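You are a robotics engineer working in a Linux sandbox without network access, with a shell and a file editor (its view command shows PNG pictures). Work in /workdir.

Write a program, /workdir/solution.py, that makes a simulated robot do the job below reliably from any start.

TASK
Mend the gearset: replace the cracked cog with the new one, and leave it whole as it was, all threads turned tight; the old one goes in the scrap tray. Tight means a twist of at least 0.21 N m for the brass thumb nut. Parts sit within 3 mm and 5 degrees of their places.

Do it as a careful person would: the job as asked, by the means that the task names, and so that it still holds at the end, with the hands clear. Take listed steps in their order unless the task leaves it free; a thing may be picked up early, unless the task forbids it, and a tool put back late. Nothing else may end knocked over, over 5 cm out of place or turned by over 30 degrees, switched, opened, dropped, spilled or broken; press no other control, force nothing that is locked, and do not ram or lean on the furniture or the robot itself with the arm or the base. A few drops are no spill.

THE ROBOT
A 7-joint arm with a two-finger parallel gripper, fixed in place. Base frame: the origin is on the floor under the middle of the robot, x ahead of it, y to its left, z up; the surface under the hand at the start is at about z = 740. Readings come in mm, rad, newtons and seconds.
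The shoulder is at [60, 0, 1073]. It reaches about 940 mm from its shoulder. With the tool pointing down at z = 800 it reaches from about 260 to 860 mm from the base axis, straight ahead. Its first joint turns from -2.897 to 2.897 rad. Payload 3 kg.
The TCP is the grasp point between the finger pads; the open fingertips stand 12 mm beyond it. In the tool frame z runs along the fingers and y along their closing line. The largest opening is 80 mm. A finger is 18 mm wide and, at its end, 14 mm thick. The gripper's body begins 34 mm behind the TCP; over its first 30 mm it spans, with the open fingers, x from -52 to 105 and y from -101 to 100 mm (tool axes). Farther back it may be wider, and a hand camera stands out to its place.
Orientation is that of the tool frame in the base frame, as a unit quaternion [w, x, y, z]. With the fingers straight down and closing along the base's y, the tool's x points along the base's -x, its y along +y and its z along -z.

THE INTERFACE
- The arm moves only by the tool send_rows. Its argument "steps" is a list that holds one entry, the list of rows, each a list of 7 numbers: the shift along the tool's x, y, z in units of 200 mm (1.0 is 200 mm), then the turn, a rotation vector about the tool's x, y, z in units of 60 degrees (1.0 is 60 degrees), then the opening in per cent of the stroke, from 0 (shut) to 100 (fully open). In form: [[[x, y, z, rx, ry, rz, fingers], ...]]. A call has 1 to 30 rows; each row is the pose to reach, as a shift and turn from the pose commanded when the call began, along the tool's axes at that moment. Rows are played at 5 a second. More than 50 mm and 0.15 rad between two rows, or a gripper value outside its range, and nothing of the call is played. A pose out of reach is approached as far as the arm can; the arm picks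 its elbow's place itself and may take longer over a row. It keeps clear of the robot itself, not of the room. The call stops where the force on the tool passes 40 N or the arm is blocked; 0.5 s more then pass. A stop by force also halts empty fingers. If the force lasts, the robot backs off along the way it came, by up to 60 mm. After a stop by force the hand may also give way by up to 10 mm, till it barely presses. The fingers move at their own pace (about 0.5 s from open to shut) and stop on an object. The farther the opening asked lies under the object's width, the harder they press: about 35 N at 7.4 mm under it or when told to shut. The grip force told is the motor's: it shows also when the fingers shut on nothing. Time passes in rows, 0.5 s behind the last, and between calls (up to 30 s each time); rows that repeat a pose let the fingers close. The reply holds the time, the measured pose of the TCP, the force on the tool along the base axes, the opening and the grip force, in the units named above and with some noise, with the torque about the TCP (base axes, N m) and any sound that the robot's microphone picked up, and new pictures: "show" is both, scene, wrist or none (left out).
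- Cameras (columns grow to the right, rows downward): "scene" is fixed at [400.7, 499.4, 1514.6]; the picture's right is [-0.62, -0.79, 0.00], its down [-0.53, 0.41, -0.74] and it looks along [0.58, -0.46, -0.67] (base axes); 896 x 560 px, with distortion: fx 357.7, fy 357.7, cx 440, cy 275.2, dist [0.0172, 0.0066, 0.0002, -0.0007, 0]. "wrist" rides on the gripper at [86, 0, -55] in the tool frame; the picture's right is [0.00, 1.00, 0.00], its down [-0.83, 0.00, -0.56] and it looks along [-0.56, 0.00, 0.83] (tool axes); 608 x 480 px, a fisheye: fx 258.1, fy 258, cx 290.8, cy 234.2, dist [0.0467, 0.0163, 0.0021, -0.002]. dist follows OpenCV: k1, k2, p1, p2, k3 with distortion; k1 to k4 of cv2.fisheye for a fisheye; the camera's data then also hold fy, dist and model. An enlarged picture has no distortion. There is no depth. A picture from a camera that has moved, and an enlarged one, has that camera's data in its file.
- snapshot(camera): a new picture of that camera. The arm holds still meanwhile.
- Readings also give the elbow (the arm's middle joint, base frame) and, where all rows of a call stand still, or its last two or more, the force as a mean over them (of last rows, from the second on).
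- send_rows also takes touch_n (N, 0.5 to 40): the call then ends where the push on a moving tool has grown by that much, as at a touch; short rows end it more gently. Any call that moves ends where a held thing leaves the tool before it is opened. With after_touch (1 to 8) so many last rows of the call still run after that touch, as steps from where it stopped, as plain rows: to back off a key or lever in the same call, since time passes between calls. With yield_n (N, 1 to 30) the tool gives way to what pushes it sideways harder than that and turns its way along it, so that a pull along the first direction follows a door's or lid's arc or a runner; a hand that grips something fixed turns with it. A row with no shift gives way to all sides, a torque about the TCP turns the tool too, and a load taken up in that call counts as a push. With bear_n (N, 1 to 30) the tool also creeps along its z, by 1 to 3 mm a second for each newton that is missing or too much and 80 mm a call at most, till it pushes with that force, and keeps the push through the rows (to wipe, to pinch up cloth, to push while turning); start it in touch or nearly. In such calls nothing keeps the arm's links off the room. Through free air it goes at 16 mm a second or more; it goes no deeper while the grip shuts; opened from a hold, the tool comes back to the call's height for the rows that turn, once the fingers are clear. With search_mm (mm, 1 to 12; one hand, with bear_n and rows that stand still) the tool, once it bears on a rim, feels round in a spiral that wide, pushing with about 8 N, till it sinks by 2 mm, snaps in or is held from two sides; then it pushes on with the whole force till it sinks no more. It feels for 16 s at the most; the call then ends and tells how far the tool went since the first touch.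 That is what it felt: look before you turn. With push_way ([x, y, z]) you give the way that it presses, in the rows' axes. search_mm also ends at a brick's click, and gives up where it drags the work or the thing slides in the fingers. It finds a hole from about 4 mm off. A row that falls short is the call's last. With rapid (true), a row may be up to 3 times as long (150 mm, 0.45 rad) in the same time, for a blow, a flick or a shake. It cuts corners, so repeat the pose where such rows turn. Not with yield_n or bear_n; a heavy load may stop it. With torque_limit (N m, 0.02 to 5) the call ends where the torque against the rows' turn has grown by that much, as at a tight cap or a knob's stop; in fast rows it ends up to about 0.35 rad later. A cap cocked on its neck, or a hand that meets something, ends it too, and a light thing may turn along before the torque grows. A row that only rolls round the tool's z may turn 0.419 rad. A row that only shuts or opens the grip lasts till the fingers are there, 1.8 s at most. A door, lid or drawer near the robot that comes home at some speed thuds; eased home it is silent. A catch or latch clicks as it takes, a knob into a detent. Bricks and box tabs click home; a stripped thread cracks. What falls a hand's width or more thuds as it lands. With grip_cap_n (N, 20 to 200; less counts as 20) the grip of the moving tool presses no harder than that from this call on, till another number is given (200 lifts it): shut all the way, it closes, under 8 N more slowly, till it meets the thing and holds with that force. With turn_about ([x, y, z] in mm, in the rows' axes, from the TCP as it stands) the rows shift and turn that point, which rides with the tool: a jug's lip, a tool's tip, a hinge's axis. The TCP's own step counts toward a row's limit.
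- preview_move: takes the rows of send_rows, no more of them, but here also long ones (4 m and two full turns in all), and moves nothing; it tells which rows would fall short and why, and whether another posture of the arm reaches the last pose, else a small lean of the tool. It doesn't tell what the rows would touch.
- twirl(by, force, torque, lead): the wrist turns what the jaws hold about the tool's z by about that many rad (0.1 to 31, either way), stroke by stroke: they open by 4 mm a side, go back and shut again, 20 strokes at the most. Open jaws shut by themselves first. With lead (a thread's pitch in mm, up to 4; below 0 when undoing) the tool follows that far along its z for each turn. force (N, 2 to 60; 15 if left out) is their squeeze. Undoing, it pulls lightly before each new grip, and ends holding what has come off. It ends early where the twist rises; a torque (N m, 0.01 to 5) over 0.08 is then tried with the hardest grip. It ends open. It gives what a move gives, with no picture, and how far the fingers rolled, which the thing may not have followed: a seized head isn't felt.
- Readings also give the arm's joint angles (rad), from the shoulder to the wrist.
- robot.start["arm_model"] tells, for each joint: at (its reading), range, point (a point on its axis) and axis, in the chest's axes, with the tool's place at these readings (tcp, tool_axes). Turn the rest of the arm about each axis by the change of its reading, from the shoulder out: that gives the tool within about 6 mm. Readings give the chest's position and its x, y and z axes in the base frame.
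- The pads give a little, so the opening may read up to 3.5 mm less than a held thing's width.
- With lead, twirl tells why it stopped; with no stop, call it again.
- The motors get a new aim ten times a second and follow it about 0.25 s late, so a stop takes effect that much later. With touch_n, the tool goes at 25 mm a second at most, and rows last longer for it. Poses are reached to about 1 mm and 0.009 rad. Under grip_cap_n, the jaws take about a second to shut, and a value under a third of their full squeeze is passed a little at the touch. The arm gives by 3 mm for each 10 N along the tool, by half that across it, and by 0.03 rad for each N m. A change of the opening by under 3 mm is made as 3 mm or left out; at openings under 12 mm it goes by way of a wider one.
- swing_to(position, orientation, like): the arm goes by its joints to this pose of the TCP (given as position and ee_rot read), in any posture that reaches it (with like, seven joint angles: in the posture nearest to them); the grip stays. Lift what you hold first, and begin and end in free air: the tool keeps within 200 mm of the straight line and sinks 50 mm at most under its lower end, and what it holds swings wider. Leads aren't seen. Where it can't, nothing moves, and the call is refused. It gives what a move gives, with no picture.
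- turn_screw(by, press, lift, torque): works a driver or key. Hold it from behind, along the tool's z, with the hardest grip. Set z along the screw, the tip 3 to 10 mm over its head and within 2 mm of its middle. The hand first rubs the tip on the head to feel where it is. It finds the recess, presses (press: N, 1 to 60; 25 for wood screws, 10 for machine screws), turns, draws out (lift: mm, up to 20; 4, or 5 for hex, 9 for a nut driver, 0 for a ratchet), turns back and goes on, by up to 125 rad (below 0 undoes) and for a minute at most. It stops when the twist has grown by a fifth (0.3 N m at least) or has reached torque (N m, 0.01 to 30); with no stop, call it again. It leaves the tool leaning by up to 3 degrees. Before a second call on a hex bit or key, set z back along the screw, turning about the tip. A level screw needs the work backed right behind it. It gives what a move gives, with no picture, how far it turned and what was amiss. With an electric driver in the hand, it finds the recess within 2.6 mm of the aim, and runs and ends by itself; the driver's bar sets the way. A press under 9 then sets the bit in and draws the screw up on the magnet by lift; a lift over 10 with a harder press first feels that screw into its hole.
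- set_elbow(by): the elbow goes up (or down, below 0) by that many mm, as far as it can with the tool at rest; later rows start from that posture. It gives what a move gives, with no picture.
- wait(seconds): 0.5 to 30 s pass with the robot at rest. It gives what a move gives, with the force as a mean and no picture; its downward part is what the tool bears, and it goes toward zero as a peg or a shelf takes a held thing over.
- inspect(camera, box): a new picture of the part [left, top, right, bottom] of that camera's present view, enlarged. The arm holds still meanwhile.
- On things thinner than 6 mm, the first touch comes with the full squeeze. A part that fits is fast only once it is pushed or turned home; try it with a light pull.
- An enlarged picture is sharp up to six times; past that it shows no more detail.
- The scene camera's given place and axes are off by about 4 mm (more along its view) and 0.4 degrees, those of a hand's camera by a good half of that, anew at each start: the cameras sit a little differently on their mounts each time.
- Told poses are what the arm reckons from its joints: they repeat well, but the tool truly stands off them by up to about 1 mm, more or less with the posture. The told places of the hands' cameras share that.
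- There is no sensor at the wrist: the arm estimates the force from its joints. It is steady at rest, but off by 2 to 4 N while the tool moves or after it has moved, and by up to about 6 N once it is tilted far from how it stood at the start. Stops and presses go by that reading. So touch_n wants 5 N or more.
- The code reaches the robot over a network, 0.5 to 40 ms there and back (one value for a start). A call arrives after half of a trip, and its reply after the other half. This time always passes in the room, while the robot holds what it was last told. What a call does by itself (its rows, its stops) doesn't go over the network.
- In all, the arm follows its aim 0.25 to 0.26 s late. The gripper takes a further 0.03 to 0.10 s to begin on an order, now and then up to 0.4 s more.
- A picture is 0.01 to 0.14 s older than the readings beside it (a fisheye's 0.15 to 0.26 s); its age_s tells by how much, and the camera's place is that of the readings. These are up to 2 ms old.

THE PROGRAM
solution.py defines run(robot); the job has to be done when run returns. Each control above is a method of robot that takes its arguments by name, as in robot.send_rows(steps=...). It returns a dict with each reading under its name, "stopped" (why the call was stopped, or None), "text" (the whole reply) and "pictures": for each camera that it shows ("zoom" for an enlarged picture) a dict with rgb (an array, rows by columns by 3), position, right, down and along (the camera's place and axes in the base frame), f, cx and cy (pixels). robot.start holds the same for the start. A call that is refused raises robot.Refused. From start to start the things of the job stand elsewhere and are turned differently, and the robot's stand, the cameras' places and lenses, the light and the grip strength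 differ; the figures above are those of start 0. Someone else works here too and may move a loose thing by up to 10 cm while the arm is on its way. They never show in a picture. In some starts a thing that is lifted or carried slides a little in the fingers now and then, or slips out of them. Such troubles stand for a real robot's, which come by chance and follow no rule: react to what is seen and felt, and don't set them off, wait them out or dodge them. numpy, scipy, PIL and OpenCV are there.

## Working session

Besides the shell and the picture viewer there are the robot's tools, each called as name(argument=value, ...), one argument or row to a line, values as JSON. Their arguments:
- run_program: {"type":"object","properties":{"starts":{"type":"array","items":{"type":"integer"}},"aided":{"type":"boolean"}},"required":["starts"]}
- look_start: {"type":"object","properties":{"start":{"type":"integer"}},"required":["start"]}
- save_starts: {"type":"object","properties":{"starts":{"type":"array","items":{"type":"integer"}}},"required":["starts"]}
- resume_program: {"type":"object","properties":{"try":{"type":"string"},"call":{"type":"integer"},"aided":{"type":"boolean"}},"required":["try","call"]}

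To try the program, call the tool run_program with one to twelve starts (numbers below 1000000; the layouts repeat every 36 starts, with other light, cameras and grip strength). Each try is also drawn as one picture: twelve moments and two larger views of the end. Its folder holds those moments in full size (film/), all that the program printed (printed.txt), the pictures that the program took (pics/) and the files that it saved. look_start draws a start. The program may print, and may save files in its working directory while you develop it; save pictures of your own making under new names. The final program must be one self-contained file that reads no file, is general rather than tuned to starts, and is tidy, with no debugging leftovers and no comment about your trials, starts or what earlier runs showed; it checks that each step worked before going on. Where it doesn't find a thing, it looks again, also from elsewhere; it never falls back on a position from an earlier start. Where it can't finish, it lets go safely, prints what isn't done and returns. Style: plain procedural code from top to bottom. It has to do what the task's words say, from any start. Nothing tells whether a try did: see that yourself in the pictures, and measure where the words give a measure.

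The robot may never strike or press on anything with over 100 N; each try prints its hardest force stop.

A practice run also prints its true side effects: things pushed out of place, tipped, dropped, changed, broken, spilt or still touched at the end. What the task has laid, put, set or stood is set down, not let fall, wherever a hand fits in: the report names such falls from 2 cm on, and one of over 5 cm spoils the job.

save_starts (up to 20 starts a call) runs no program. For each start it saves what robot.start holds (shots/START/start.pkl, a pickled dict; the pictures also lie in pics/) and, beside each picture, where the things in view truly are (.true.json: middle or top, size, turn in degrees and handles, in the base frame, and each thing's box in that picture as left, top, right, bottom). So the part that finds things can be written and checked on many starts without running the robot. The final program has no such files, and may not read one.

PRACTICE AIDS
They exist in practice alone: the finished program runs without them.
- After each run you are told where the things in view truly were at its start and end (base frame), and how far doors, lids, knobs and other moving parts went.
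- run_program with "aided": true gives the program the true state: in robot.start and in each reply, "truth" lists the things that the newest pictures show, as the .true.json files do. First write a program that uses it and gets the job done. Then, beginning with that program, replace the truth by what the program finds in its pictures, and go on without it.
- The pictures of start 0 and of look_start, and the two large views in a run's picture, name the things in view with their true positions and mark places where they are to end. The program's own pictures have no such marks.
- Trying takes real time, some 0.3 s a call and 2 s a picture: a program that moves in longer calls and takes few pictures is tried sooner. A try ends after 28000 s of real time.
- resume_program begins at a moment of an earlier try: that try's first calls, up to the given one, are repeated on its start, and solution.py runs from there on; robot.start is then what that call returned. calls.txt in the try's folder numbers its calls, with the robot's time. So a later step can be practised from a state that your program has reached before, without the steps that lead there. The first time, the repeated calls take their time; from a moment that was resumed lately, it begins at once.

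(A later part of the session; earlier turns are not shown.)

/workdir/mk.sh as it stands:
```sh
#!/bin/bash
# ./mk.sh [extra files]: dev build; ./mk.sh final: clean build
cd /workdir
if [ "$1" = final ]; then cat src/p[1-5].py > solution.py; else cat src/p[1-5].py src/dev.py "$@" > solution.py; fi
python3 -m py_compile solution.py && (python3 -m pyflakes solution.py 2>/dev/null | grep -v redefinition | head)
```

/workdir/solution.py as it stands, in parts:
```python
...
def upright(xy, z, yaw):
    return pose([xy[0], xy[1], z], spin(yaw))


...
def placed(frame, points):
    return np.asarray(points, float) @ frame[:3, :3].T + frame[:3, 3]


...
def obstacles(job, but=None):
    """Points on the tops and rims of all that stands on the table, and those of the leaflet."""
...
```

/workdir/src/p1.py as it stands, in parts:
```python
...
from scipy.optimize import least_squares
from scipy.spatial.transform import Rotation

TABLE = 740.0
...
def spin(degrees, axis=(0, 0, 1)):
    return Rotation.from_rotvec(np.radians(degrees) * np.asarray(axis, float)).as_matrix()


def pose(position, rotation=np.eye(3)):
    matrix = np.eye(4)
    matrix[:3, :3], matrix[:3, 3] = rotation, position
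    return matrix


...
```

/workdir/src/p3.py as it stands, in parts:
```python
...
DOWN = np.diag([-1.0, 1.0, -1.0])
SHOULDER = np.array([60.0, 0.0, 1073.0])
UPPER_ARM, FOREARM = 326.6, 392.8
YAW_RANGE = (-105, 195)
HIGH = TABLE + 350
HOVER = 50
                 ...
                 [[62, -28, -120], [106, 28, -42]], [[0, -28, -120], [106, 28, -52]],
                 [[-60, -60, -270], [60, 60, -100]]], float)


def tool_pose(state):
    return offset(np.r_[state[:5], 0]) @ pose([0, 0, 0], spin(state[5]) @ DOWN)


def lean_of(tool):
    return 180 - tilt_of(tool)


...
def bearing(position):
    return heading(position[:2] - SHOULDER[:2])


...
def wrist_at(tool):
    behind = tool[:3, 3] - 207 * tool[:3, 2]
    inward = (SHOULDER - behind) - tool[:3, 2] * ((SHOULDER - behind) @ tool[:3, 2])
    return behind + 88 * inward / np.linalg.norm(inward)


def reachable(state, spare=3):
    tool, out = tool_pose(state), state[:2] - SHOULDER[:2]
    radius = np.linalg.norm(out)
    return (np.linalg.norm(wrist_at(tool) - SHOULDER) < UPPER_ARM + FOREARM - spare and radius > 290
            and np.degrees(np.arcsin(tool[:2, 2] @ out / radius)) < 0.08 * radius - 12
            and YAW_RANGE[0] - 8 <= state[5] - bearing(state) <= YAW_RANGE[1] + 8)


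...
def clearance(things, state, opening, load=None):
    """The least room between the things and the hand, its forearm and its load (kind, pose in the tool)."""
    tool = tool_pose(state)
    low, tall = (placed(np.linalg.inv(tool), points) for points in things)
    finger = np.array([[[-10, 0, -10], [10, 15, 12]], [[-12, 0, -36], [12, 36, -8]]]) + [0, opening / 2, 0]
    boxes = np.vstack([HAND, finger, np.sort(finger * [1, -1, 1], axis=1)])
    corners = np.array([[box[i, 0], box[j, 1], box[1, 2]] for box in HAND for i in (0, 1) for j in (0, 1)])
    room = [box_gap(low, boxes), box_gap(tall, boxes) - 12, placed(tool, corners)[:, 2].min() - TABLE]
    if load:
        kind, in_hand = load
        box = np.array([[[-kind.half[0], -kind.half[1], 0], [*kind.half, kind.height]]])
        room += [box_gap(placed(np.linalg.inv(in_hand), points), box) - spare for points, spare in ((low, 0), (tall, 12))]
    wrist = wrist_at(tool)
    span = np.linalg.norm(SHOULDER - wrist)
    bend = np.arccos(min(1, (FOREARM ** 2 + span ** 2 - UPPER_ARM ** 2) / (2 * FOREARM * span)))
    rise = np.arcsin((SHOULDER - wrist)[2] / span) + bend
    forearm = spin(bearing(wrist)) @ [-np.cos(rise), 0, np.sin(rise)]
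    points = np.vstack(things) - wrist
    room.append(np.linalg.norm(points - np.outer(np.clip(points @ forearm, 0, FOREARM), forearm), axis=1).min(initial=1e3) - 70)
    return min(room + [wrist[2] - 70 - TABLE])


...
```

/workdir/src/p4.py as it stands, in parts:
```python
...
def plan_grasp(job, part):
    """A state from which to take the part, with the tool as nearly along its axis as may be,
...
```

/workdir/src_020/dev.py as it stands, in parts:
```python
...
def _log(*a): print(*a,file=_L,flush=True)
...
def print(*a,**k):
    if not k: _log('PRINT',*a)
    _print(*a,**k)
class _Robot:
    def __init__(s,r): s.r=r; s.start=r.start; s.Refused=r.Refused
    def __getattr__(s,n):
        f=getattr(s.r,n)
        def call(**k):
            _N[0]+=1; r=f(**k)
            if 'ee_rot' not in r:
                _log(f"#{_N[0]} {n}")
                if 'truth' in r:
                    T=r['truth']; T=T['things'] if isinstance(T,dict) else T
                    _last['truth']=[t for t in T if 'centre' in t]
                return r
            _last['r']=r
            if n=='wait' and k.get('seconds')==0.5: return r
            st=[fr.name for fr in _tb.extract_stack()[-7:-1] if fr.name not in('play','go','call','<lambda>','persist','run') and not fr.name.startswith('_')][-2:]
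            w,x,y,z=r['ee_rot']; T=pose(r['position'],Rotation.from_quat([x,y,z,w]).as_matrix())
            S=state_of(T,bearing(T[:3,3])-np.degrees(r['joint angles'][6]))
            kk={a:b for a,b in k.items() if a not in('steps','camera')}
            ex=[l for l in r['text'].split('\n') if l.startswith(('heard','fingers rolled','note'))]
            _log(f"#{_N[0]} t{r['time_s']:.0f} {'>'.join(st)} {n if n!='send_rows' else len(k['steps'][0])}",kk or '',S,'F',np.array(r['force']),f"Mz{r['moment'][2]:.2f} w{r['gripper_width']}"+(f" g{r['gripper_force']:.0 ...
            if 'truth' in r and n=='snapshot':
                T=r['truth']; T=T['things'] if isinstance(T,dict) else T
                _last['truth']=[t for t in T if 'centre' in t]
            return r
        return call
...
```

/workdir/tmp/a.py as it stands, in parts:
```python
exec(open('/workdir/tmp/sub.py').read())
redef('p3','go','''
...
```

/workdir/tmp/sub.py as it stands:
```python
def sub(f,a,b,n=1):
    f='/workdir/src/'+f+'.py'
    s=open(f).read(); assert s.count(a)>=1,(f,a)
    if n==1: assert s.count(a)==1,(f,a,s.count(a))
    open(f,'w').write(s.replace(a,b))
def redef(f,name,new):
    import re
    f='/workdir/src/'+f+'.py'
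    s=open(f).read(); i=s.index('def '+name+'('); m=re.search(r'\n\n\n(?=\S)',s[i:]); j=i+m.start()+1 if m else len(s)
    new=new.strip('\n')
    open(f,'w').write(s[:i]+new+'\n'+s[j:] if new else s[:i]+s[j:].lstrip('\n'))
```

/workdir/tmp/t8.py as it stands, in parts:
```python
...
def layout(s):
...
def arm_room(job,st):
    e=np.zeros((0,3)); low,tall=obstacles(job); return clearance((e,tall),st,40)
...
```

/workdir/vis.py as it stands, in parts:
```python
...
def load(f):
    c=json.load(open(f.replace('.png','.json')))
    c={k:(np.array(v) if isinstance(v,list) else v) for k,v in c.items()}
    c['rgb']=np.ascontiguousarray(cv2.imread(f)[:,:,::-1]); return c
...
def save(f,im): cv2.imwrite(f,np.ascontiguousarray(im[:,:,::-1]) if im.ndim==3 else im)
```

View /workdir/runs/021_start16/film.png

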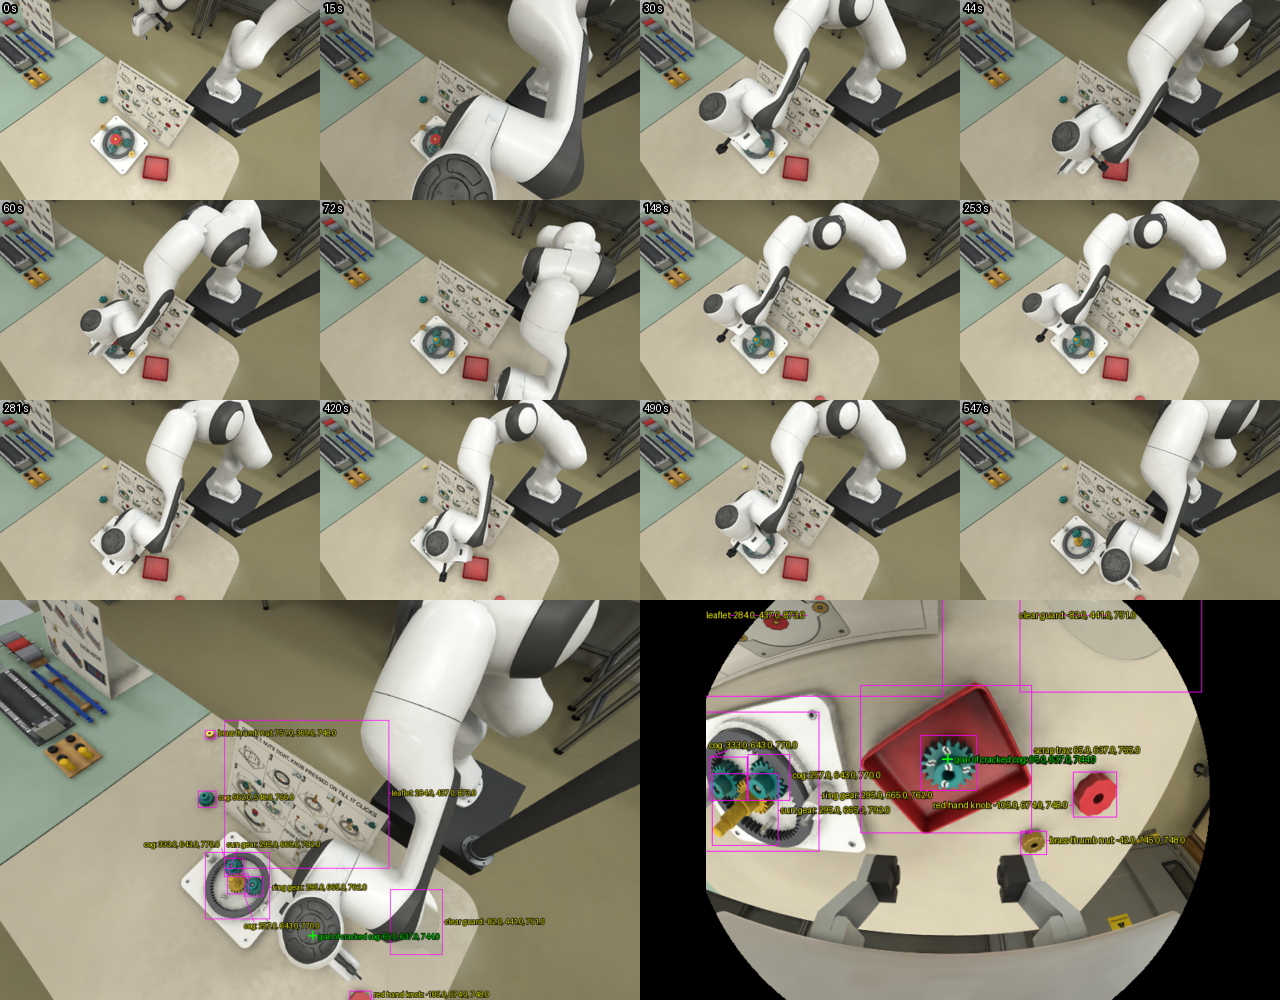

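```bash
cd /workdir; python3 -c "
from PIL import Image
ims=[Image.open(f'shots/{s}/pics/000_scene.png').resize((448,280)) for s in (0,1,5,8,16,17,24,32,9)]
W=Image.new('RGB',(448*3,280*3))
for i,im in enumerate(ims): W.paste(im,(448*(i%3),280*(i//3)))
W.save('tmp/v.png')
"; grep -n "elbow\|joint" runs/021_start16/calls.txt | head -3; sed -n 1,5p runs/021_start16/calls.txt | cut -c1-300; cat runs/021_start16/printed.txt
```

```text
1 1.2 s send_rows
2 5.1 s send_rows
3 6.1 s wait
4 6.2 s snapshot
5 7.2 s send_rows
Stopped: the hand cannot get at the new cog. Not done: fit the new cog; put the guard back; tighten the first nut; tighten the second nut; press the knob on.
calls 122 sim 546.7
```

View /workdir/tmp/v.png

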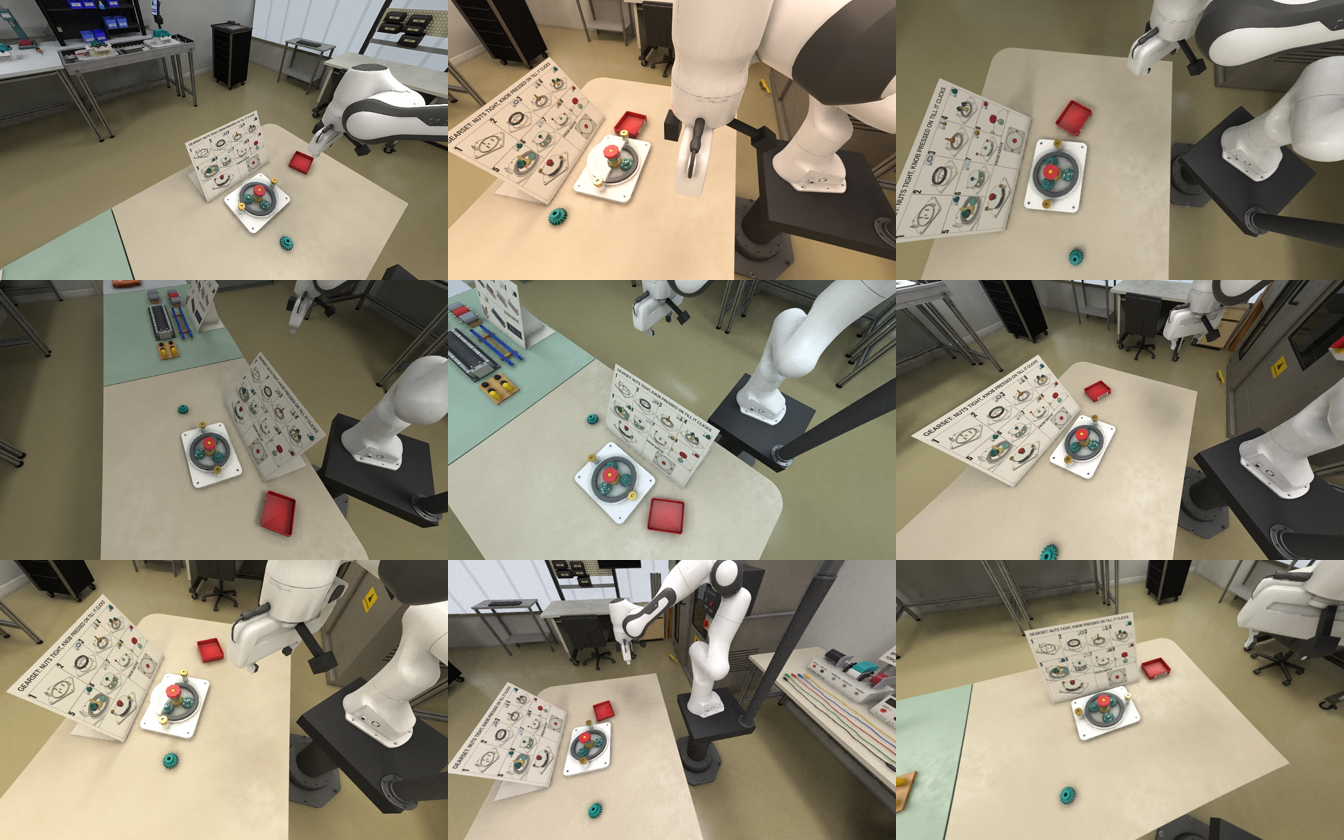

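```bash
cd /workdir; cat > tmp/e.py <<'EOF'
exec(open('/workdir/tmp/sub.py').read())
sub('p3','''                 [[-60, -60, -270], [60, 60, -100]]], float)
''','''                 [[-60, -60, -270], [60, 60, -100]]], float)

# Balls that cover the wrist and the forearm: back along the forearm, to its left, and the radius.
ARM = np.array([[0, -15, 54], [0, 30, 54], [0, 75, 54], [55, 75, 46], [110, 70, 46], [165, 35, 62], [215, 0, 66],
                [270, 0, 66], [325, 0, 70], [384, 0, 80]], float)
''')
sub('p3','''def reachable(''','''def arm_balls(tool):
    """The middles of the balls that cover the arm, with its elbow up."""
    wrist = wrist_at(tool)
    span = np.linalg.norm(SHOULDER - wrist)
    bend = np.arccos(min(1, (FOREARM ** 2 + span ** 2 - UPPER_ARM ** 2) / (2 * FOREARM * span)))
    rise = np.arcsin((SHOULDER - wrist)[2] / span) + bend + ELBOW_CRANK
    back = spin(bearing(wrist)) @ [-np.cos(rise), 0, np.sin(rise)]
    left = np.cross(back, tool[:3, 2])
    return wrist + ARM[:, :2] @ [back, -left / np.linalg.norm(left)]


def reachable(''')
sub('p3','''UPPER_ARM, FOREARM = 326.6, 392.8
''','''UPPER_ARM, FOREARM = 326.6, 392.8
ELBOW_CRANK = np.radians(12)
''')
sub('p3','''    wrist = wrist_at(tool)
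    span = np.linalg.norm(SHOULDER - wrist)
    bend = np.arccos(min(1, (FOREARM ** 2 + span ** 2 - UPPER_ARM ** 2) / (2 * FOREARM * span)))
    rise = np.arcsin((SHOULDER - wrist)[2] / span) + bend
    forearm = spin(bearing(wrist)) @ [-np.cos(rise), 0, np.sin(rise)]
    points = np.vstack(things) - wrist
    room.append(np.linalg.norm(points - np.outer(np.clip(points @ forearm, 0, FOREARM), forearm), axis=1).min(initial=1e3) - 70)
    return min(room + [wrist[2] - 70 - TABLE])
''','''    balls = arm_balls(tool)
    reach = np.minimum(cdist(balls, np.vstack(things)).min(1, initial=1e3), balls[:, 2] - TABLE)
    return min(room + [(reach - ARM[:, 2]).min() - 15])
''')
sub('p1','''from scipy.spatial.transform''','''from scipy.spatial.distance import cdist
from scipy.spatial.transform''')
EOF
python3 tmp/e.py; cat > tmp/t9.py <<'EOF'
exec(open('/workdir/tmp/t8.py').read().split("if __name__")[0])
s=pickle.load(open('/workdir/shots/16/start.pkl','rb')); am=s['arm_model']
T=pose(s['position'],DOWN); print(arm_balls(T)[[0,2,9]]); print(np.array(am['point'][4])+[0,0,1073], am['axis'][4], am['axis'][5])
b=arm_balls(T); print((b[2]-b[0])/90,(b[9]-wrist_at(T))/384, wrist_at(T))
for st in (8,16):
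    job=layout(st)
    for p in job.nuts+job.cogs+[job.new_cog]:
        state,_=plan_grasp(job,p); print(st,p.name,state,f"lean {lean_of(tool_pose(state)):.0f} room {arm_room(job,state):.0f}")
EOF
python3 tmp/t9.py
```

```text
[[ 366.23  158.4  1294.4 ]
 [ 321.45  236.46 1294.4 ]
 [  62.68    1.54 1470.27]]
[ 358.3  171.8 1294.4] [0.7727, 0.4376, -0.4599] [-0.4927, 0.8702, 0.0001]
[-0.5   0.87  0.  ] [-0.77 -0.44  0.46] [ 358.77  171.41 1294.4 ]
8 nut [681.54 258.46 809.5    0.    -0.    15.  ] lean 0 room 82
8 nut [534.46 405.54 809.5    0.    -0.    15.  ] lean 0 room 88
8 cog [639.11 363.11 784.     0.    -0.    35.  ] lean 0 room 78
8 cog [565.5  343.39 784.     0.    -0.   135.  ] lean 0 room 52
8 cog [619.39 289.5  784.     0.    -0.   -45.  ] lean 0 room 50
8 new cog [831. 192. 770.   0.  -0.  30.] lean 0 room 36
16 nut [399.  665.  809.5   0.   -0.   60. ] lean 0 room 66
16 nut [191.  665.  809.5   0.   -0.   60. ] lean 0 room 68
16 cog [295. 709. 784.   0.  -0.  70.] lean 0 room 69
16 cog [256.89 643.   784.     0.    -0.   180.  ] lean 0 room 36
16 cog [333.11 643.   784.     0.    -0.     0.  ] lean 0 room 35
16 new cog [562.   548.   770.63  -4.     0.    90.  ] lean 4 room 9
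```

```bash
cd /workdir; python3 - <<'EOF'
s=open('src/dev.py').read()
s=s.replace('''class _Robot:
    def __init__(s,r): s.r=r; s.start=r.start; s.Refused=r.Refused''','''def _true_arm(am,q):
    M=np.eye(4)
    for i in range(6):
        if i==4: W=placed(M,am['point'][4]); a=M[:3,:3]@am['axis'][4]
        if i==5: l=M[:3,:3]@am['axis'][5]
        p=np.array(am['point'][i]); R=spin(np.degrees(q[i]-am['at'][i]),am['axis'][i]); M=M@pose(p-R@p,R)
    return W+[0,0,1073]+ARM[:,:2]@[-a,l]
def _arm_note(am,r,T):
    b=_true_arm(am,r['joint angles']); m=arm_balls(T); o=f"dev{np.linalg.norm(b-m,axis=1)[[1,6]].round().tolist()}"
    if 'leaf' in _last:
        j=SimpleNamespace(gearset=np.eye(4),parts=[],held=None,leaflet=_last['leaf']); tall=obstacles(j)[1]
        o+=f" arm{(cdist(b,tall).min(1)-ARM[:,2]).min():.0f}/{(cdist(m,tall).min(1)-ARM[:,2]).min():.0f}"
    return o
def _note_truth(r):
    T=r['truth']; T=T['things'] if isinstance(T,dict) else T
    _last['truth']=[t for t in T if 'centre' in t]
    for t in _last['truth']:
        if t['name']=='leaflet' and (t['centre'],t['yaw'],t['tilt'])!=_last.get('lf'):
            _last['lf']=(t['centre'],t['yaw'],t['tilt']); _log('    LEAFLET',*_last['lf']); _last['leaf']=upright(t['centre'],0,t['yaw'])@pose([0,-96.5,0])
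class _Robot:
    def __init__(s,r): s.r=r; s.start=r.start; s.Refused=r.Refused''')
s=s.replace('''                if 'truth' in r:
                    T=r['truth']; T=T['things'] if isinstance(T,dict) else T
                    _last['truth']=[t for t in T if 'centre' in t]
''','''                if 'truth' in r: _note_truth(r)
''')
s=s.replace('''            if 'truth' in r and n=='snapshot':
                T=r['truth']; T=T['things'] if isinstance(T,dict) else T
                _last['truth']=[t for t in T if 'centre' in t]
''','')
s=s.replace('''(r['stopped'] or '')[:90],*ex)''','''_arm_note(s.start['arm_model'],r,T) if 'arm_model' in s.start else '',(r['stopped'] or '')[:90],*ex)''')
open('src/dev.py','w').write(s)
EOF
./mk.sh; python3 - <<'EOF'
import pickle,os
os.chdir('/workdir/tmp')
exec(open('/workdir/solution.py').read())
s=pickle.load(open('/workdir/shots/16/start.pkl','rb'))
print(_arm_note(s['arm_model'],s,pose(s['position'],DOWN)))
EOF
```

```text
dev[1.0, 2.0]
```

run_program(
  starts=[16,8,3,10,17,28],
  aided=true,
)

```text
start 16: the program ran to its end; ended at 1736 s after 320 calls; force stops 0; side effects: none; picture: runs/023_start16/film.png
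truly, at the start (base frame, mm): ring gear middle [295.0, 665.0, 762.0], turned -180.0 degrees; sun gear middle [295.0, 665.0, 792.0], turned -180.0 degrees; cog middle [562.0, 548.0, 756.0], turned 18.0 degrees; cog middle [257.0, 643.0, 770.0], turned -150.0 degrees; cog middle [333.0, 643.0, 770.0], turned -30.0 degrees; clear guard middle [295.0, 665.0, 801.0], turned 180.0 degrees; brass thumb nut middle [399.0, 665.0, 803.0], turned -180.0 degrees; brass thumb nut middle [191.0, 665.0, 803.0], turned -180.0 degrees; red hand knob middle [295.0, 665.0, 823.0], turned -180.0 degrees; cracked cog middle [295.0, 709.0, 770.0], turned 90.0 degrees; scrap tray top [65.0, 637.0, 744.0], turned -148.0 degrees; leaflet middle [286.0, 436.0, 873.0], turned -179.0 degrees
truly, at the end (base frame, mm): ring gear middle [295.0, 665.0, 762.0], turned -180.0 degrees; sun gear middle [295.0, 665.0, 792.0], turned -179.0 degrees; cog middle [295.0, 709.0, 770.0], turned 50.0 degrees; cog middle [257.0, 643.0, 770.0], turned -150.0 degrees; cog middle [333.0, 643.0, 770.0], turned -30.0 degrees; clear guard middle [295.0, 666.0, 801.0], turned -180.0 degrees; brass thumb nut middle [399.0, 665.0, 803.0], turned 70.0 degrees; brass thumb nut middle [191.0, 665.0, 803.0], turned -59.0 degrees; red hand knob middle [295.0, 665.0, 823.0], turned -180.0 degrees; cracked cog middle [64.0, 638.0, 760.0], turned 119.0 degrees; scrap tray top [65.0, 637.0, 744.0], turned -148.0 degrees; leaflet middle [286.0, 436.0, 873.0], turned -179.0 degrees; scrap tray middle [65.0, 637.0, 755.0], turned -148.0 degrees
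Again: the nut is still on its thread.
Again: the guard left the fingers.
The gearset is mended and the cracked cog is in the scrap tray.
calls 320 sim 1736.4

start 8: the program ran to its end; ended at 1093 s after 291 calls; force stops 0; side effects: none; picture: runs/023_start8/film.png
truly, at the start (base frame, mm): ring gear middle [608.0, 332.0, 762.0], turned 135.0 degrees; sun gear middle [608.0, 332.0, 792.0], turned 135.0 degrees; cog middle [831.0, 192.0, 756.0], turned -45.0 degrees; cog middle [566.0, 344.0, 770.0], turned 165.0 degrees; cog middle [620.0, 290.0, 770.0], turned -75.0 degrees; clear guard middle [608.0, 332.0, 801.0], turned 135.0 degrees; brass thumb nut middle [682.0, 259.0, 803.0], turned 135.0 degrees; brass thumb nut middle [535.0, 406.0, 803.0], turned 135.0 degrees; red hand knob middle [608.0, 332.0, 823.0], turned 135.0 degrees; cracked cog middle [639.0, 363.0, 770.0], turned 45.0 degrees; scrap tray top [288.0, 429.0, 744.0], turned 98.0 degrees; leaflet middle [455.0, 134.0, 873.0], turned 137.0 degrees
truly, at the end (base frame, mm): ring gear middle [609.0, 332.0, 762.0], turned 135.0 degrees; sun gear middle [609.0, 332.0, 792.0], turned 135.0 degrees; cog middle [640.0, 364.0, 770.0], turned -116.0 degrees; cog middle [566.0, 344.0, 770.0], turned 165.0 degrees; cog middle [620.0, 290.0, 770.0], turned -75.0 degrees; clear guard middle [609.0, 332.0, 801.0], turned 135.0 degrees; brass thumb nut middle [682.0, 259.0, 803.0], turned 81.0 degrees; brass thumb nut middle [535.0, 406.0, 803.0], turned 113.0 degrees; red hand knob middle [609.0, 332.0, 823.0], turned 135.0 degrees; cracked cog middle [284.0, 428.0, 760.0], turned 122.0 degrees; scrap tray top [288.0, 429.0, 744.0], turned 98.0 degrees; leaflet middle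 [455.0, 134.0, 873.0], turned 137.0 degrees; scrap tray middle [288.0, 429.0, 755.0], turned 98.0 degrees
Again: the nut left the fingers.
Again: the cracked cog left the fingers.
Again: the nut left the fingers.
The gearset is mended and the cracked cog is in the scrap tray.
calls 291 sim 1092.8

start 3: the program ran to its end; ended at 1024 s after 253 calls; force stops 0; side effects: none; picture: runs/023_start3/film.png
truly, at the start (base frame, mm): ring gear middle [685.0, 145.0, 762.0], turned -90.0 degrees; sun gear middle [685.0, 145.0, 792.0], turned -90.0 degrees; cog middle [696.0, 428.0, 756.0], turned -77.0 degrees; cog middle [707.0, 107.0, 770.0], turned -60.0 degrees; cog middle [707.0, 183.0, 770.0], turned 60.0 degrees; clear guard middle [685.0, 145.0, 801.0], turned -90.0 degrees; brass thumb nut middle [685.0, 249.0, 803.0], turned -90.0 degrees; brass thumb nut middle [685.0, 41.0, 803.0], turned -90.0 degrees; red hand knob middle [685.0, 145.0, 823.0], turned -90.0 degrees; cracked cog middle [641.0, 145.0, 770.0], turned -180.0 degrees; scrap tray top [735.0, -130.0, 744.0], turned -121.0 degrees; scrap tray middle [735.0, -130.0, 755.0], turned -121.0 degrees
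truly, at the end (base frame, mm): ring gear middle [685.0, 144.0, 762.0], turned -90.0 degrees; sun gear middle [685.0, 145.0, 792.0], turned -92.0 degrees; cog middle [641.0, 145.0, 770.0], turned -78.0 degrees; cog middle [707.0, 107.0, 770.0], turned -59.0 degrees; cog middle [707.0, 183.0, 770.0], turned 61.0 degrees; clear guard middle [686.0, 144.0, 801.0], turned -90.0 degrees; brass thumb nut middle [685.0, 249.0, 803.0], turned -144.0 degrees; brass thumb nut middle [685.0, 41.0, 803.0], turned -29.0 degrees; red hand knob middle [685.0, 145.0, 823.0], turned -92.0 degrees; cracked cog middle [735.0, -131.0, 760.0], turned -166.0 degrees; scrap tray top [735.0, -130.0, 744.0], turned -121.0 degrees; leaflet middle [919.0, 196.0, 873.0], turned -95.0 degrees; scrap tray middle [735.0, -130.0, 755.0], turned -121.0 degrees
Again: the cracked cog left the fingers.
The gearset is mended and the cracked cog is in the scrap tray.
calls 253 sim 1024.4

start 10: the program ran to its end; ended at 973 s after 232 calls; force stops 0; side effects: none; picture: runs/023_start10/film.png
truly, at the start (base frame, mm): ring gear middle [453.0, 658.0, 762.0], turned -45.0 degrees; sun gear middle [453.0, 658.0, 792.0], turned -45.0 degrees; cog middle [346.0, 569.0, 756.0], turned 46.0 degrees; cog middle [495.0, 646.0, 770.0], turned -15.0 degrees; cog middle [441.0, 700.0, 770.0], turned 105.0 degrees; clear guard middle [453.0, 658.0, 801.0], turned -45.0 degrees; brass thumb nut middle [379.0, 731.0, 803.0], turned -45.0 degrees; brass thumb nut middle [526.0, 584.0, 803.0], turned -45.0 degrees; red hand knob middle [453.0, 658.0, 823.0], turned -45.0 degrees; cracked cog middle [421.0, 626.0, 770.0], turned -135.0 degrees; scrap tray top [601.0, 438.0, 744.0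], turned -37.0 degrees
truly, at the end (base frame, mm): ring gear middle [453.0, 658.0, 762.0], turned -45.0 degrees; sun gear middle [453.0, 658.0, 792.0], turned -45.0 degrees; cog middle [422.0, 627.0, 770.0], turned 45.0 degrees; cog middle [441.0, 700.0, 770.0], turned 105.0 degrees; clear guard middle [453.0, 657.0, 801.0], turned -45.0 degrees; brass thumb nut middle [379.0, 731.0, 803.0], turned -72.0 degrees; brass thumb nut middle [526.0, 584.0, 803.0], turned -6.0 degrees; red hand knob middle [453.0, 658.0, 823.0], turned -46.0 degrees; cracked cog middle [600.0, 438.0, 760.0], turned -145.0 degrees; scrap tray top [601.0, 438.0, 744.0], turned -37.0 degrees; leaflet middle [632.0, 784.0, 873.0], turned -43.0 degrees; scrap tray middle [601.0, 438.0, 755.0], turned -37.0 degrees
The gearset is mended and the cracked cog is in the scrap tray.
calls 232 sim 972.8

start 17: the program ran to its end; ended at 1153 s after 256 calls; force stops 0; side effects: none; picture: runs/023_start17/film.png
truly, at the start (base frame, mm): ring gear middle [382.0, 658.0, 762.0], turned -45.0 degrees; sun gear middle [382.0, 658.0, 792.0], turned -45.0 degrees; cog middle [69.0, 846.0, 756.0], turned 95.0 degrees; cog middle [424.0, 646.0, 770.0], turned -15.0 degrees; cog middle [370.0, 700.0, 770.0], turned 105.0 degrees; clear guard middle [382.0, 658.0, 801.0], turned -45.0 degrees; brass thumb nut middle [308.0, 731.0, 803.0], turned -45.0 degrees; brass thumb nut middle [455.0, 584.0, 803.0], turned -45.0 degrees; red hand knob middle [382.0, 658.0, 823.0], turned -45.0 degrees; cracked cog middle [351.0, 626.0, 770.0], turned -135.0 degrees; scrap tray top [666.0, 508.0, 744.0], turned -73.0 degrees
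truly, at the end (base frame, mm): ring gear middle [382.0, 657.0, 762.0], turned -45.0 degrees; sun gear middle [382.0, 658.0, 792.0], turned -46.0 degrees; cog middle [350.0, 626.0, 770.0], turned 84.0 degrees; cog middle [424.0, 646.0, 770.0], turned -15.0 degrees; cog middle [370.0, 700.0, 770.0], turned 105.0 degrees; clear guard middle [381.0, 658.0, 801.0], turned -45.0 degrees; brass thumb nut middle [308.0, 731.0, 803.0], turned -40.0 degrees; brass thumb nut middle [455.0, 584.0, 803.0], turned -33.0 degrees; red hand knob middle [382.0, 658.0, 823.0], turned -46.0 degrees; cracked cog middle [667.0, 506.0, 760.0], turned 172.0 degrees; scrap tray top [666.0, 508.0, 744.0], turned -73.0 degrees; leaflet middle [518.0, 849.0, 873.0], turned -50.0 degrees; scrap tray middle [666.0, 508.0, 755.0], turned -73.0 degrees
The gearset is mended and the cracked cog is in the scrap tray.
calls 256 sim 1153.3

start 28: the program ran to its end; ended at 1139 s after 302 calls; force stops 0; side effects: none; picture: runs/023_start28/film.png
truly, at the start (base frame, mm): ring gear middle [382.0, 658.0, 762.0], turned -45.0 degrees; sun gear middle [382.0, 658.0, 792.0], turned -45.0 degrees; cog middle [212.0, 792.0, 756.0], turned 171.0 degrees; cog middle [424.0, 646.0, 770.0], turned -15.0 degrees; cog middle [370.0, 700.0, 770.0], turned 105.0 degrees; clear guard middle [382.0, 658.0, 801.0], turned -45.0 degrees; brass thumb nut middle [308.0, 731.0, 803.0], turned -45.0 degrees; brass thumb nut middle [455.0, 584.0, 803.0], turned -45.0 degrees; red hand knob middle [382.0, 658.0, 823.0], turned -45.0 degrees; cracked cog middle [351.0, 626.0, 770.0], turned -135.0 degrees; scrap tray top [715.0, 513.0, 744.0], turned -39.0 degrees
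truly, at the end (base frame, mm): ring gear middle [382.0, 658.0, 762.0], turned -45.0 degrees; sun gear middle [382.0, 658.0, 792.0], turned -46.0 degrees; cog middle [351.0, 627.0, 770.0], turned 167.0 degrees; cog middle [424.0, 646.0, 770.0], turned -15.0 degrees; cog middle [371.0, 700.0, 770.0], turned 105.0 degrees; clear guard middle [381.0, 658.0, 801.0], turned -45.0 degrees; brass thumb nut middle [308.0, 731.0, 803.0], turned 110.0 degrees; brass thumb nut middle [455.0, 584.0, 803.0], turned -10.0 degrees; red hand knob middle [382.0, 658.0, 823.0], turned -47.0 degrees; cracked cog middle [718.0, 497.0, 760.0], turned -148.0 degrees; scrap tray top [715.0, 513.0, 744.0], turned -39.0 degrees; leaflet middle [543.0, 808.0, 873.0], turned -50.0 degrees; scrap tray middle [715.0, 513.0, 755.0], turned -39.0 degrees
Again: the nut left the fingers.
The gearset is mended and the cracked cog is in the scrap tray.
calls 302 sim 1139.4
```

```bash
cd /workdir; cp -r src src_023; for s in 16 8; do grep -n LEAFLET runs/023_start$s/log.txt; grep -o "^#[0-9]* t[0-9]* [a-z_>]*\|dev\[[^]]*\] arm[-0-9/]*" runs/023_start$s/log.txt | paste - - | awk '{split($NF,a,"[m/]"); print a[2], $0}' | sort -n | head -6; done; grep -n "twirl\|PRINT" runs/023_start16/log.txt | sed 's/F \[[^]]*\]//; s/dev\[[^]]*\]//; s/  */ /g' | cut -c1-260
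```

```text
4:    LEAFLET [286.0, 436.0, 873.0] -179.0 0
 #1 t1 survey>find_gearset	#2 t4 survey>find_gearset
5 #197 t1264 let_go>set_fingers	dev[24.0, 67.0] arm5/37
6 #196 t1263 set_down>lower	dev[24.0, 67.0] arm6/36
11 #206 t1276 hold>set_fingers	dev[21.0, 61.0] arm11/34
12 #205 t1274 reach_for>lower	dev[20.0, 61.0] arm12/34
16 #188 t1247 reach_for>lower	dev[9.0, 23.0] arm16/24
4:    LEAFLET [455.0, 134.0, 873.0] 137.0 0
 #1 t1 survey>find_gearset	#2 t5 survey>find_gearset
1 #213 t713 hold>set_fingers	dev[34.0, 90.0] arm1/32
2 #212 t712 reach_for>lower	dev[33.0, 90.0] arm2/33
3 #188 t664 reach_for>lower	dev[32.0, 87.0] arm3/33
4 #189 t666 hold>set_fingers	dev[32.0, 87.0] arm4/33
15 #60 t270 set_down>lower	dev[24.0, 62.0] arm15/32
44:#48 t146 unscrew>twirl twirl {'force': 30, 'lead': -1.25, 'by': -31} [398.5 665.3 813.4 0. -0.6 270.2] Mz0.00 w44.1 arm50/88 fingers rolled: -16.581
45:#49 t151 twirl>open_round_nut 18 [398.2 666.3 813. 0. 0.1 153.1] Mz0.01 w44.1 arm71/88 
46:#50 t214 unscrew>twirl twirl {'force': 30, 'lead': -1.25, 'by': -31} [398.5 666.2 816.6 0.3 -0.3 273.2] Mz0.15 w44.1 arm51/90 fingers rolled: -14.661
47:#51 t218 twirl>open_round_nut 19 [398.3 666.4 816.6 0. 0.1 153.1] Mz-0.05 w44.1 arm73/90 
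48:#52 t267 unscrew>twirl twirl {'force': 30, 'lead': -1.25, 'by': -31} [398.6 665.7 822.4 0.3 -0.2 273.3] Mz0.04 w28.1 g28 arm56/94 it has come off its thread and is still held fingers rolled: -11.519
63:#67 t366 unscrew>twirl twirl {'force': 30, 'lead': -1.25, 'by': -31} [190.8 665.4 812.6 -0. 0.7 300. ] Mz0.06 w44.1 arm60/107 fingers rolled: -17.104
64:#68 t371 twirl>open_round_nut 20 [190.4 665.9 812.5 0. 0.2 169. ] Mz0.04 w44.1 arm85/106 
65:#69 t434 unscrew>twirl twirl {'force': 30, 'lead': -1.25, 'by': -31} [190.2 666. 815.5 -0.1 -0.8 298.9] Mz0.17 w44.7 arm64/107 fingers rolled: -14.835
66:#70 t438 twirl>open_round_nut 20 [190.4 666.3 815.6 0.1 0.1 168.6] Mz0.25 w44.7 arm87/108 
67:#71 t521 unscrew>twirl twirl {'force': 30, 'lead': -1.25, 'by': -31} [190.2 665. 819.8 -0.1 0.1 54.8] Mz0.01 w44.4 arm104/110 fingers rolled: -13.771
68:#72 t525 twirl>open_round_nut 18 [190.5 665.6 817. -0.3 0. 169.3] Mz0.10 w44.4 arm87/109 
69:#73 t595 unscrew>twirl twirl {'force': 30, 'lead': -1.25, 'by': -31} [191.1 664.7 824.6 0.2 0.1 297.1] Mz0.00 w43.5 arm67/113 fingers rolled: -14.853
70:#74 t599 twirl>open_round_nut 20 [190. 666.3 817.1 0.4 0.1 169.1] Mz0.37 w43.5 arm87/109 
71:#75 t669 unscrew>twirl twirl {'force': 30, 'lead': -1.25, 'by': -31} [190.9 664.4 827.8 0.7 0.4 296.2] Mz0.11 w43.8 arm70/114 fingers rolled: -14.853
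72:#76 t674 twirl>open_round_nut 20 [190.8 666.7 818.1 0. -0. 169.1] Mz0.01 w43.8 arm88/110 
77:PRINT Again: the nut is still on its thread.
125:#101 t809 unscrew>twirl twirl {'force': 30, 'lead': -1.25, 'by': -31} [190.9 664.8 825.9 0.6 -0.1 298.5] Mz0.18 w44.1 arm68/113 fingers rolled: -13.98
126:#102 t814 twirl>open_round_nut 20 [190.4 665.9 817.8 0.3 -0.1 169. ] Mz0.03 w44.1 arm87/109 
127:#103 t883 unscrew>twirl twirl {'force': 30, 'lead': -1.25, 'by': -31} [190.9 664.8 826.9 0.4 0.3 296. ] Mz0.09 w44.1 arm70/114 fingers rolled: -14.853
128:#104 t888 twirl>open_round_nut 20 [190.6 666.5 817.3 0. -0. 169.1] Mz0.15 w44.1 arm88/109 
129:#105 t957 unscrew>twirl twirl {'force': 30, 'lead': -1.25, 'by': -31} [191.9 663.4 825.2 0.4 0. 303.2] Mz0.02 w43.5 arm67/112 fingers rolled: -14.853
130:#106 t962 twirl>open_round_nut 21 [190.3 666.1 817.4 -0.2 0. 168.9] Mz0.19 w43.5 arm89/109 
131:#107 t1031 unscrew>twirl twirl {'force': 30, 'lead': -1.25, 'by': -31} [190.6 665.1 826. 0.5 0.1 297.1] Mz0.16 w44.1 arm69/113 fingers rolled: -14.853
132:#108 t1036 twirl>open_round_nut 20 [190.6 666.4 817.4 0.3 0.2 169.1] Mz0.15 w44.1 arm88/109 
133:#109 t1105 unscrew>twirl twirl {'force': 30, 'lead': -1.25, 'by': -31} [191. 665. 825.8 0.1 -0.2 302.8] Mz0.06 w43.5 arm69/113 fingers rolled: -14.853
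134:#110 t1110 twirl>open_round_nut 21 [189.8 666.1 817.5 0. 0.2 169. ] Mz0.09 w43.5 arm88/109 
151:PRINT Again: the guard left the fingers.
277:#248 t1425 <genexpr>>twirl twirl {'force': 30, 'lead': 1.25, 'by': 31, 'torque': 0.2} [398.7 665.9 813.2 -0.3 0.5 -43.3] Mz-0.01 w44.1 arm90/88 fingers rolled: 18.85
278:#249 t1430 twirl>open_round_nut 22 [398.2 666.1 812.9 0. -0.2 106. ] Mz-0.04 w44.1 arm75/88 
279:#250 t1432 twirl>open_round_nut 8 [398.6 665.8 811.8 0. -0. 152.9] Mz0.09 w44.1 arm66/87 
280:#251 t1504 <genexpr>>twirl twirl {'force': 30, 'lead': 1.25, 'by': 31, 'torque': 0.2} [398.9 665.7 809.9 -0. 0.3 2.3] Mz0.20 w45.2 arm84/85 the twist at the wrist rose to the torque asked for fingers rolled: 18.553
281:#252 t1508 twirl>open_round_nut 22 [398.4 665.9 809.5 -0.1 0.2 153.1] Mz0.11 w45.2 arm64/85 
282:#253 t1509 twirl>open_round_nut 1 [398.2 666.3 809.9 0.3 -0.2 152.9] Mz0.14 w45.2 arm63/86 
310:#281 t1608 <genexpr>>twirl twirl {'force': 30, 'lead': 1.25, 'by': 31, 'torque': 0.2} [189.7 666.1 813.4 -0. -0.1 -50.7] Mz0.01 w44.1 arm114/107 fingers rolled: 20.42
311:#282 t1613 twirl>open_round_nut 22 [189.8 666.2 812.2 -0.2 0.1 100.4] Mz-0.02 w44.1 arm104/107 
312:#283 t1616 twirl>open_round_nut 11 [191. 666.1 813.5 0.3 0.2 168.7] Mz-0.05 w44.1 arm95/107 
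313:#284 t1686 <genexpr>>twirl twirl {'force': 30, 'lead': 1.25, 'by': 31, 'torque': 0.2} [190.4 665.7 809.7 0.3 0.1 112.6] Mz0.09 w44.1 arm89/104 the twist at the wrist rose to the torque asked for fingers rolled: 17.628
314:#285 t1688 twirl>open_round_nut 10 [190.3 665.9 809.8 0.2 -0.3 168.6] Mz0.09 w44.1 arm80/104 
350:PRINT The gearset is mended and the cracked cog is in the scrap tray.
```

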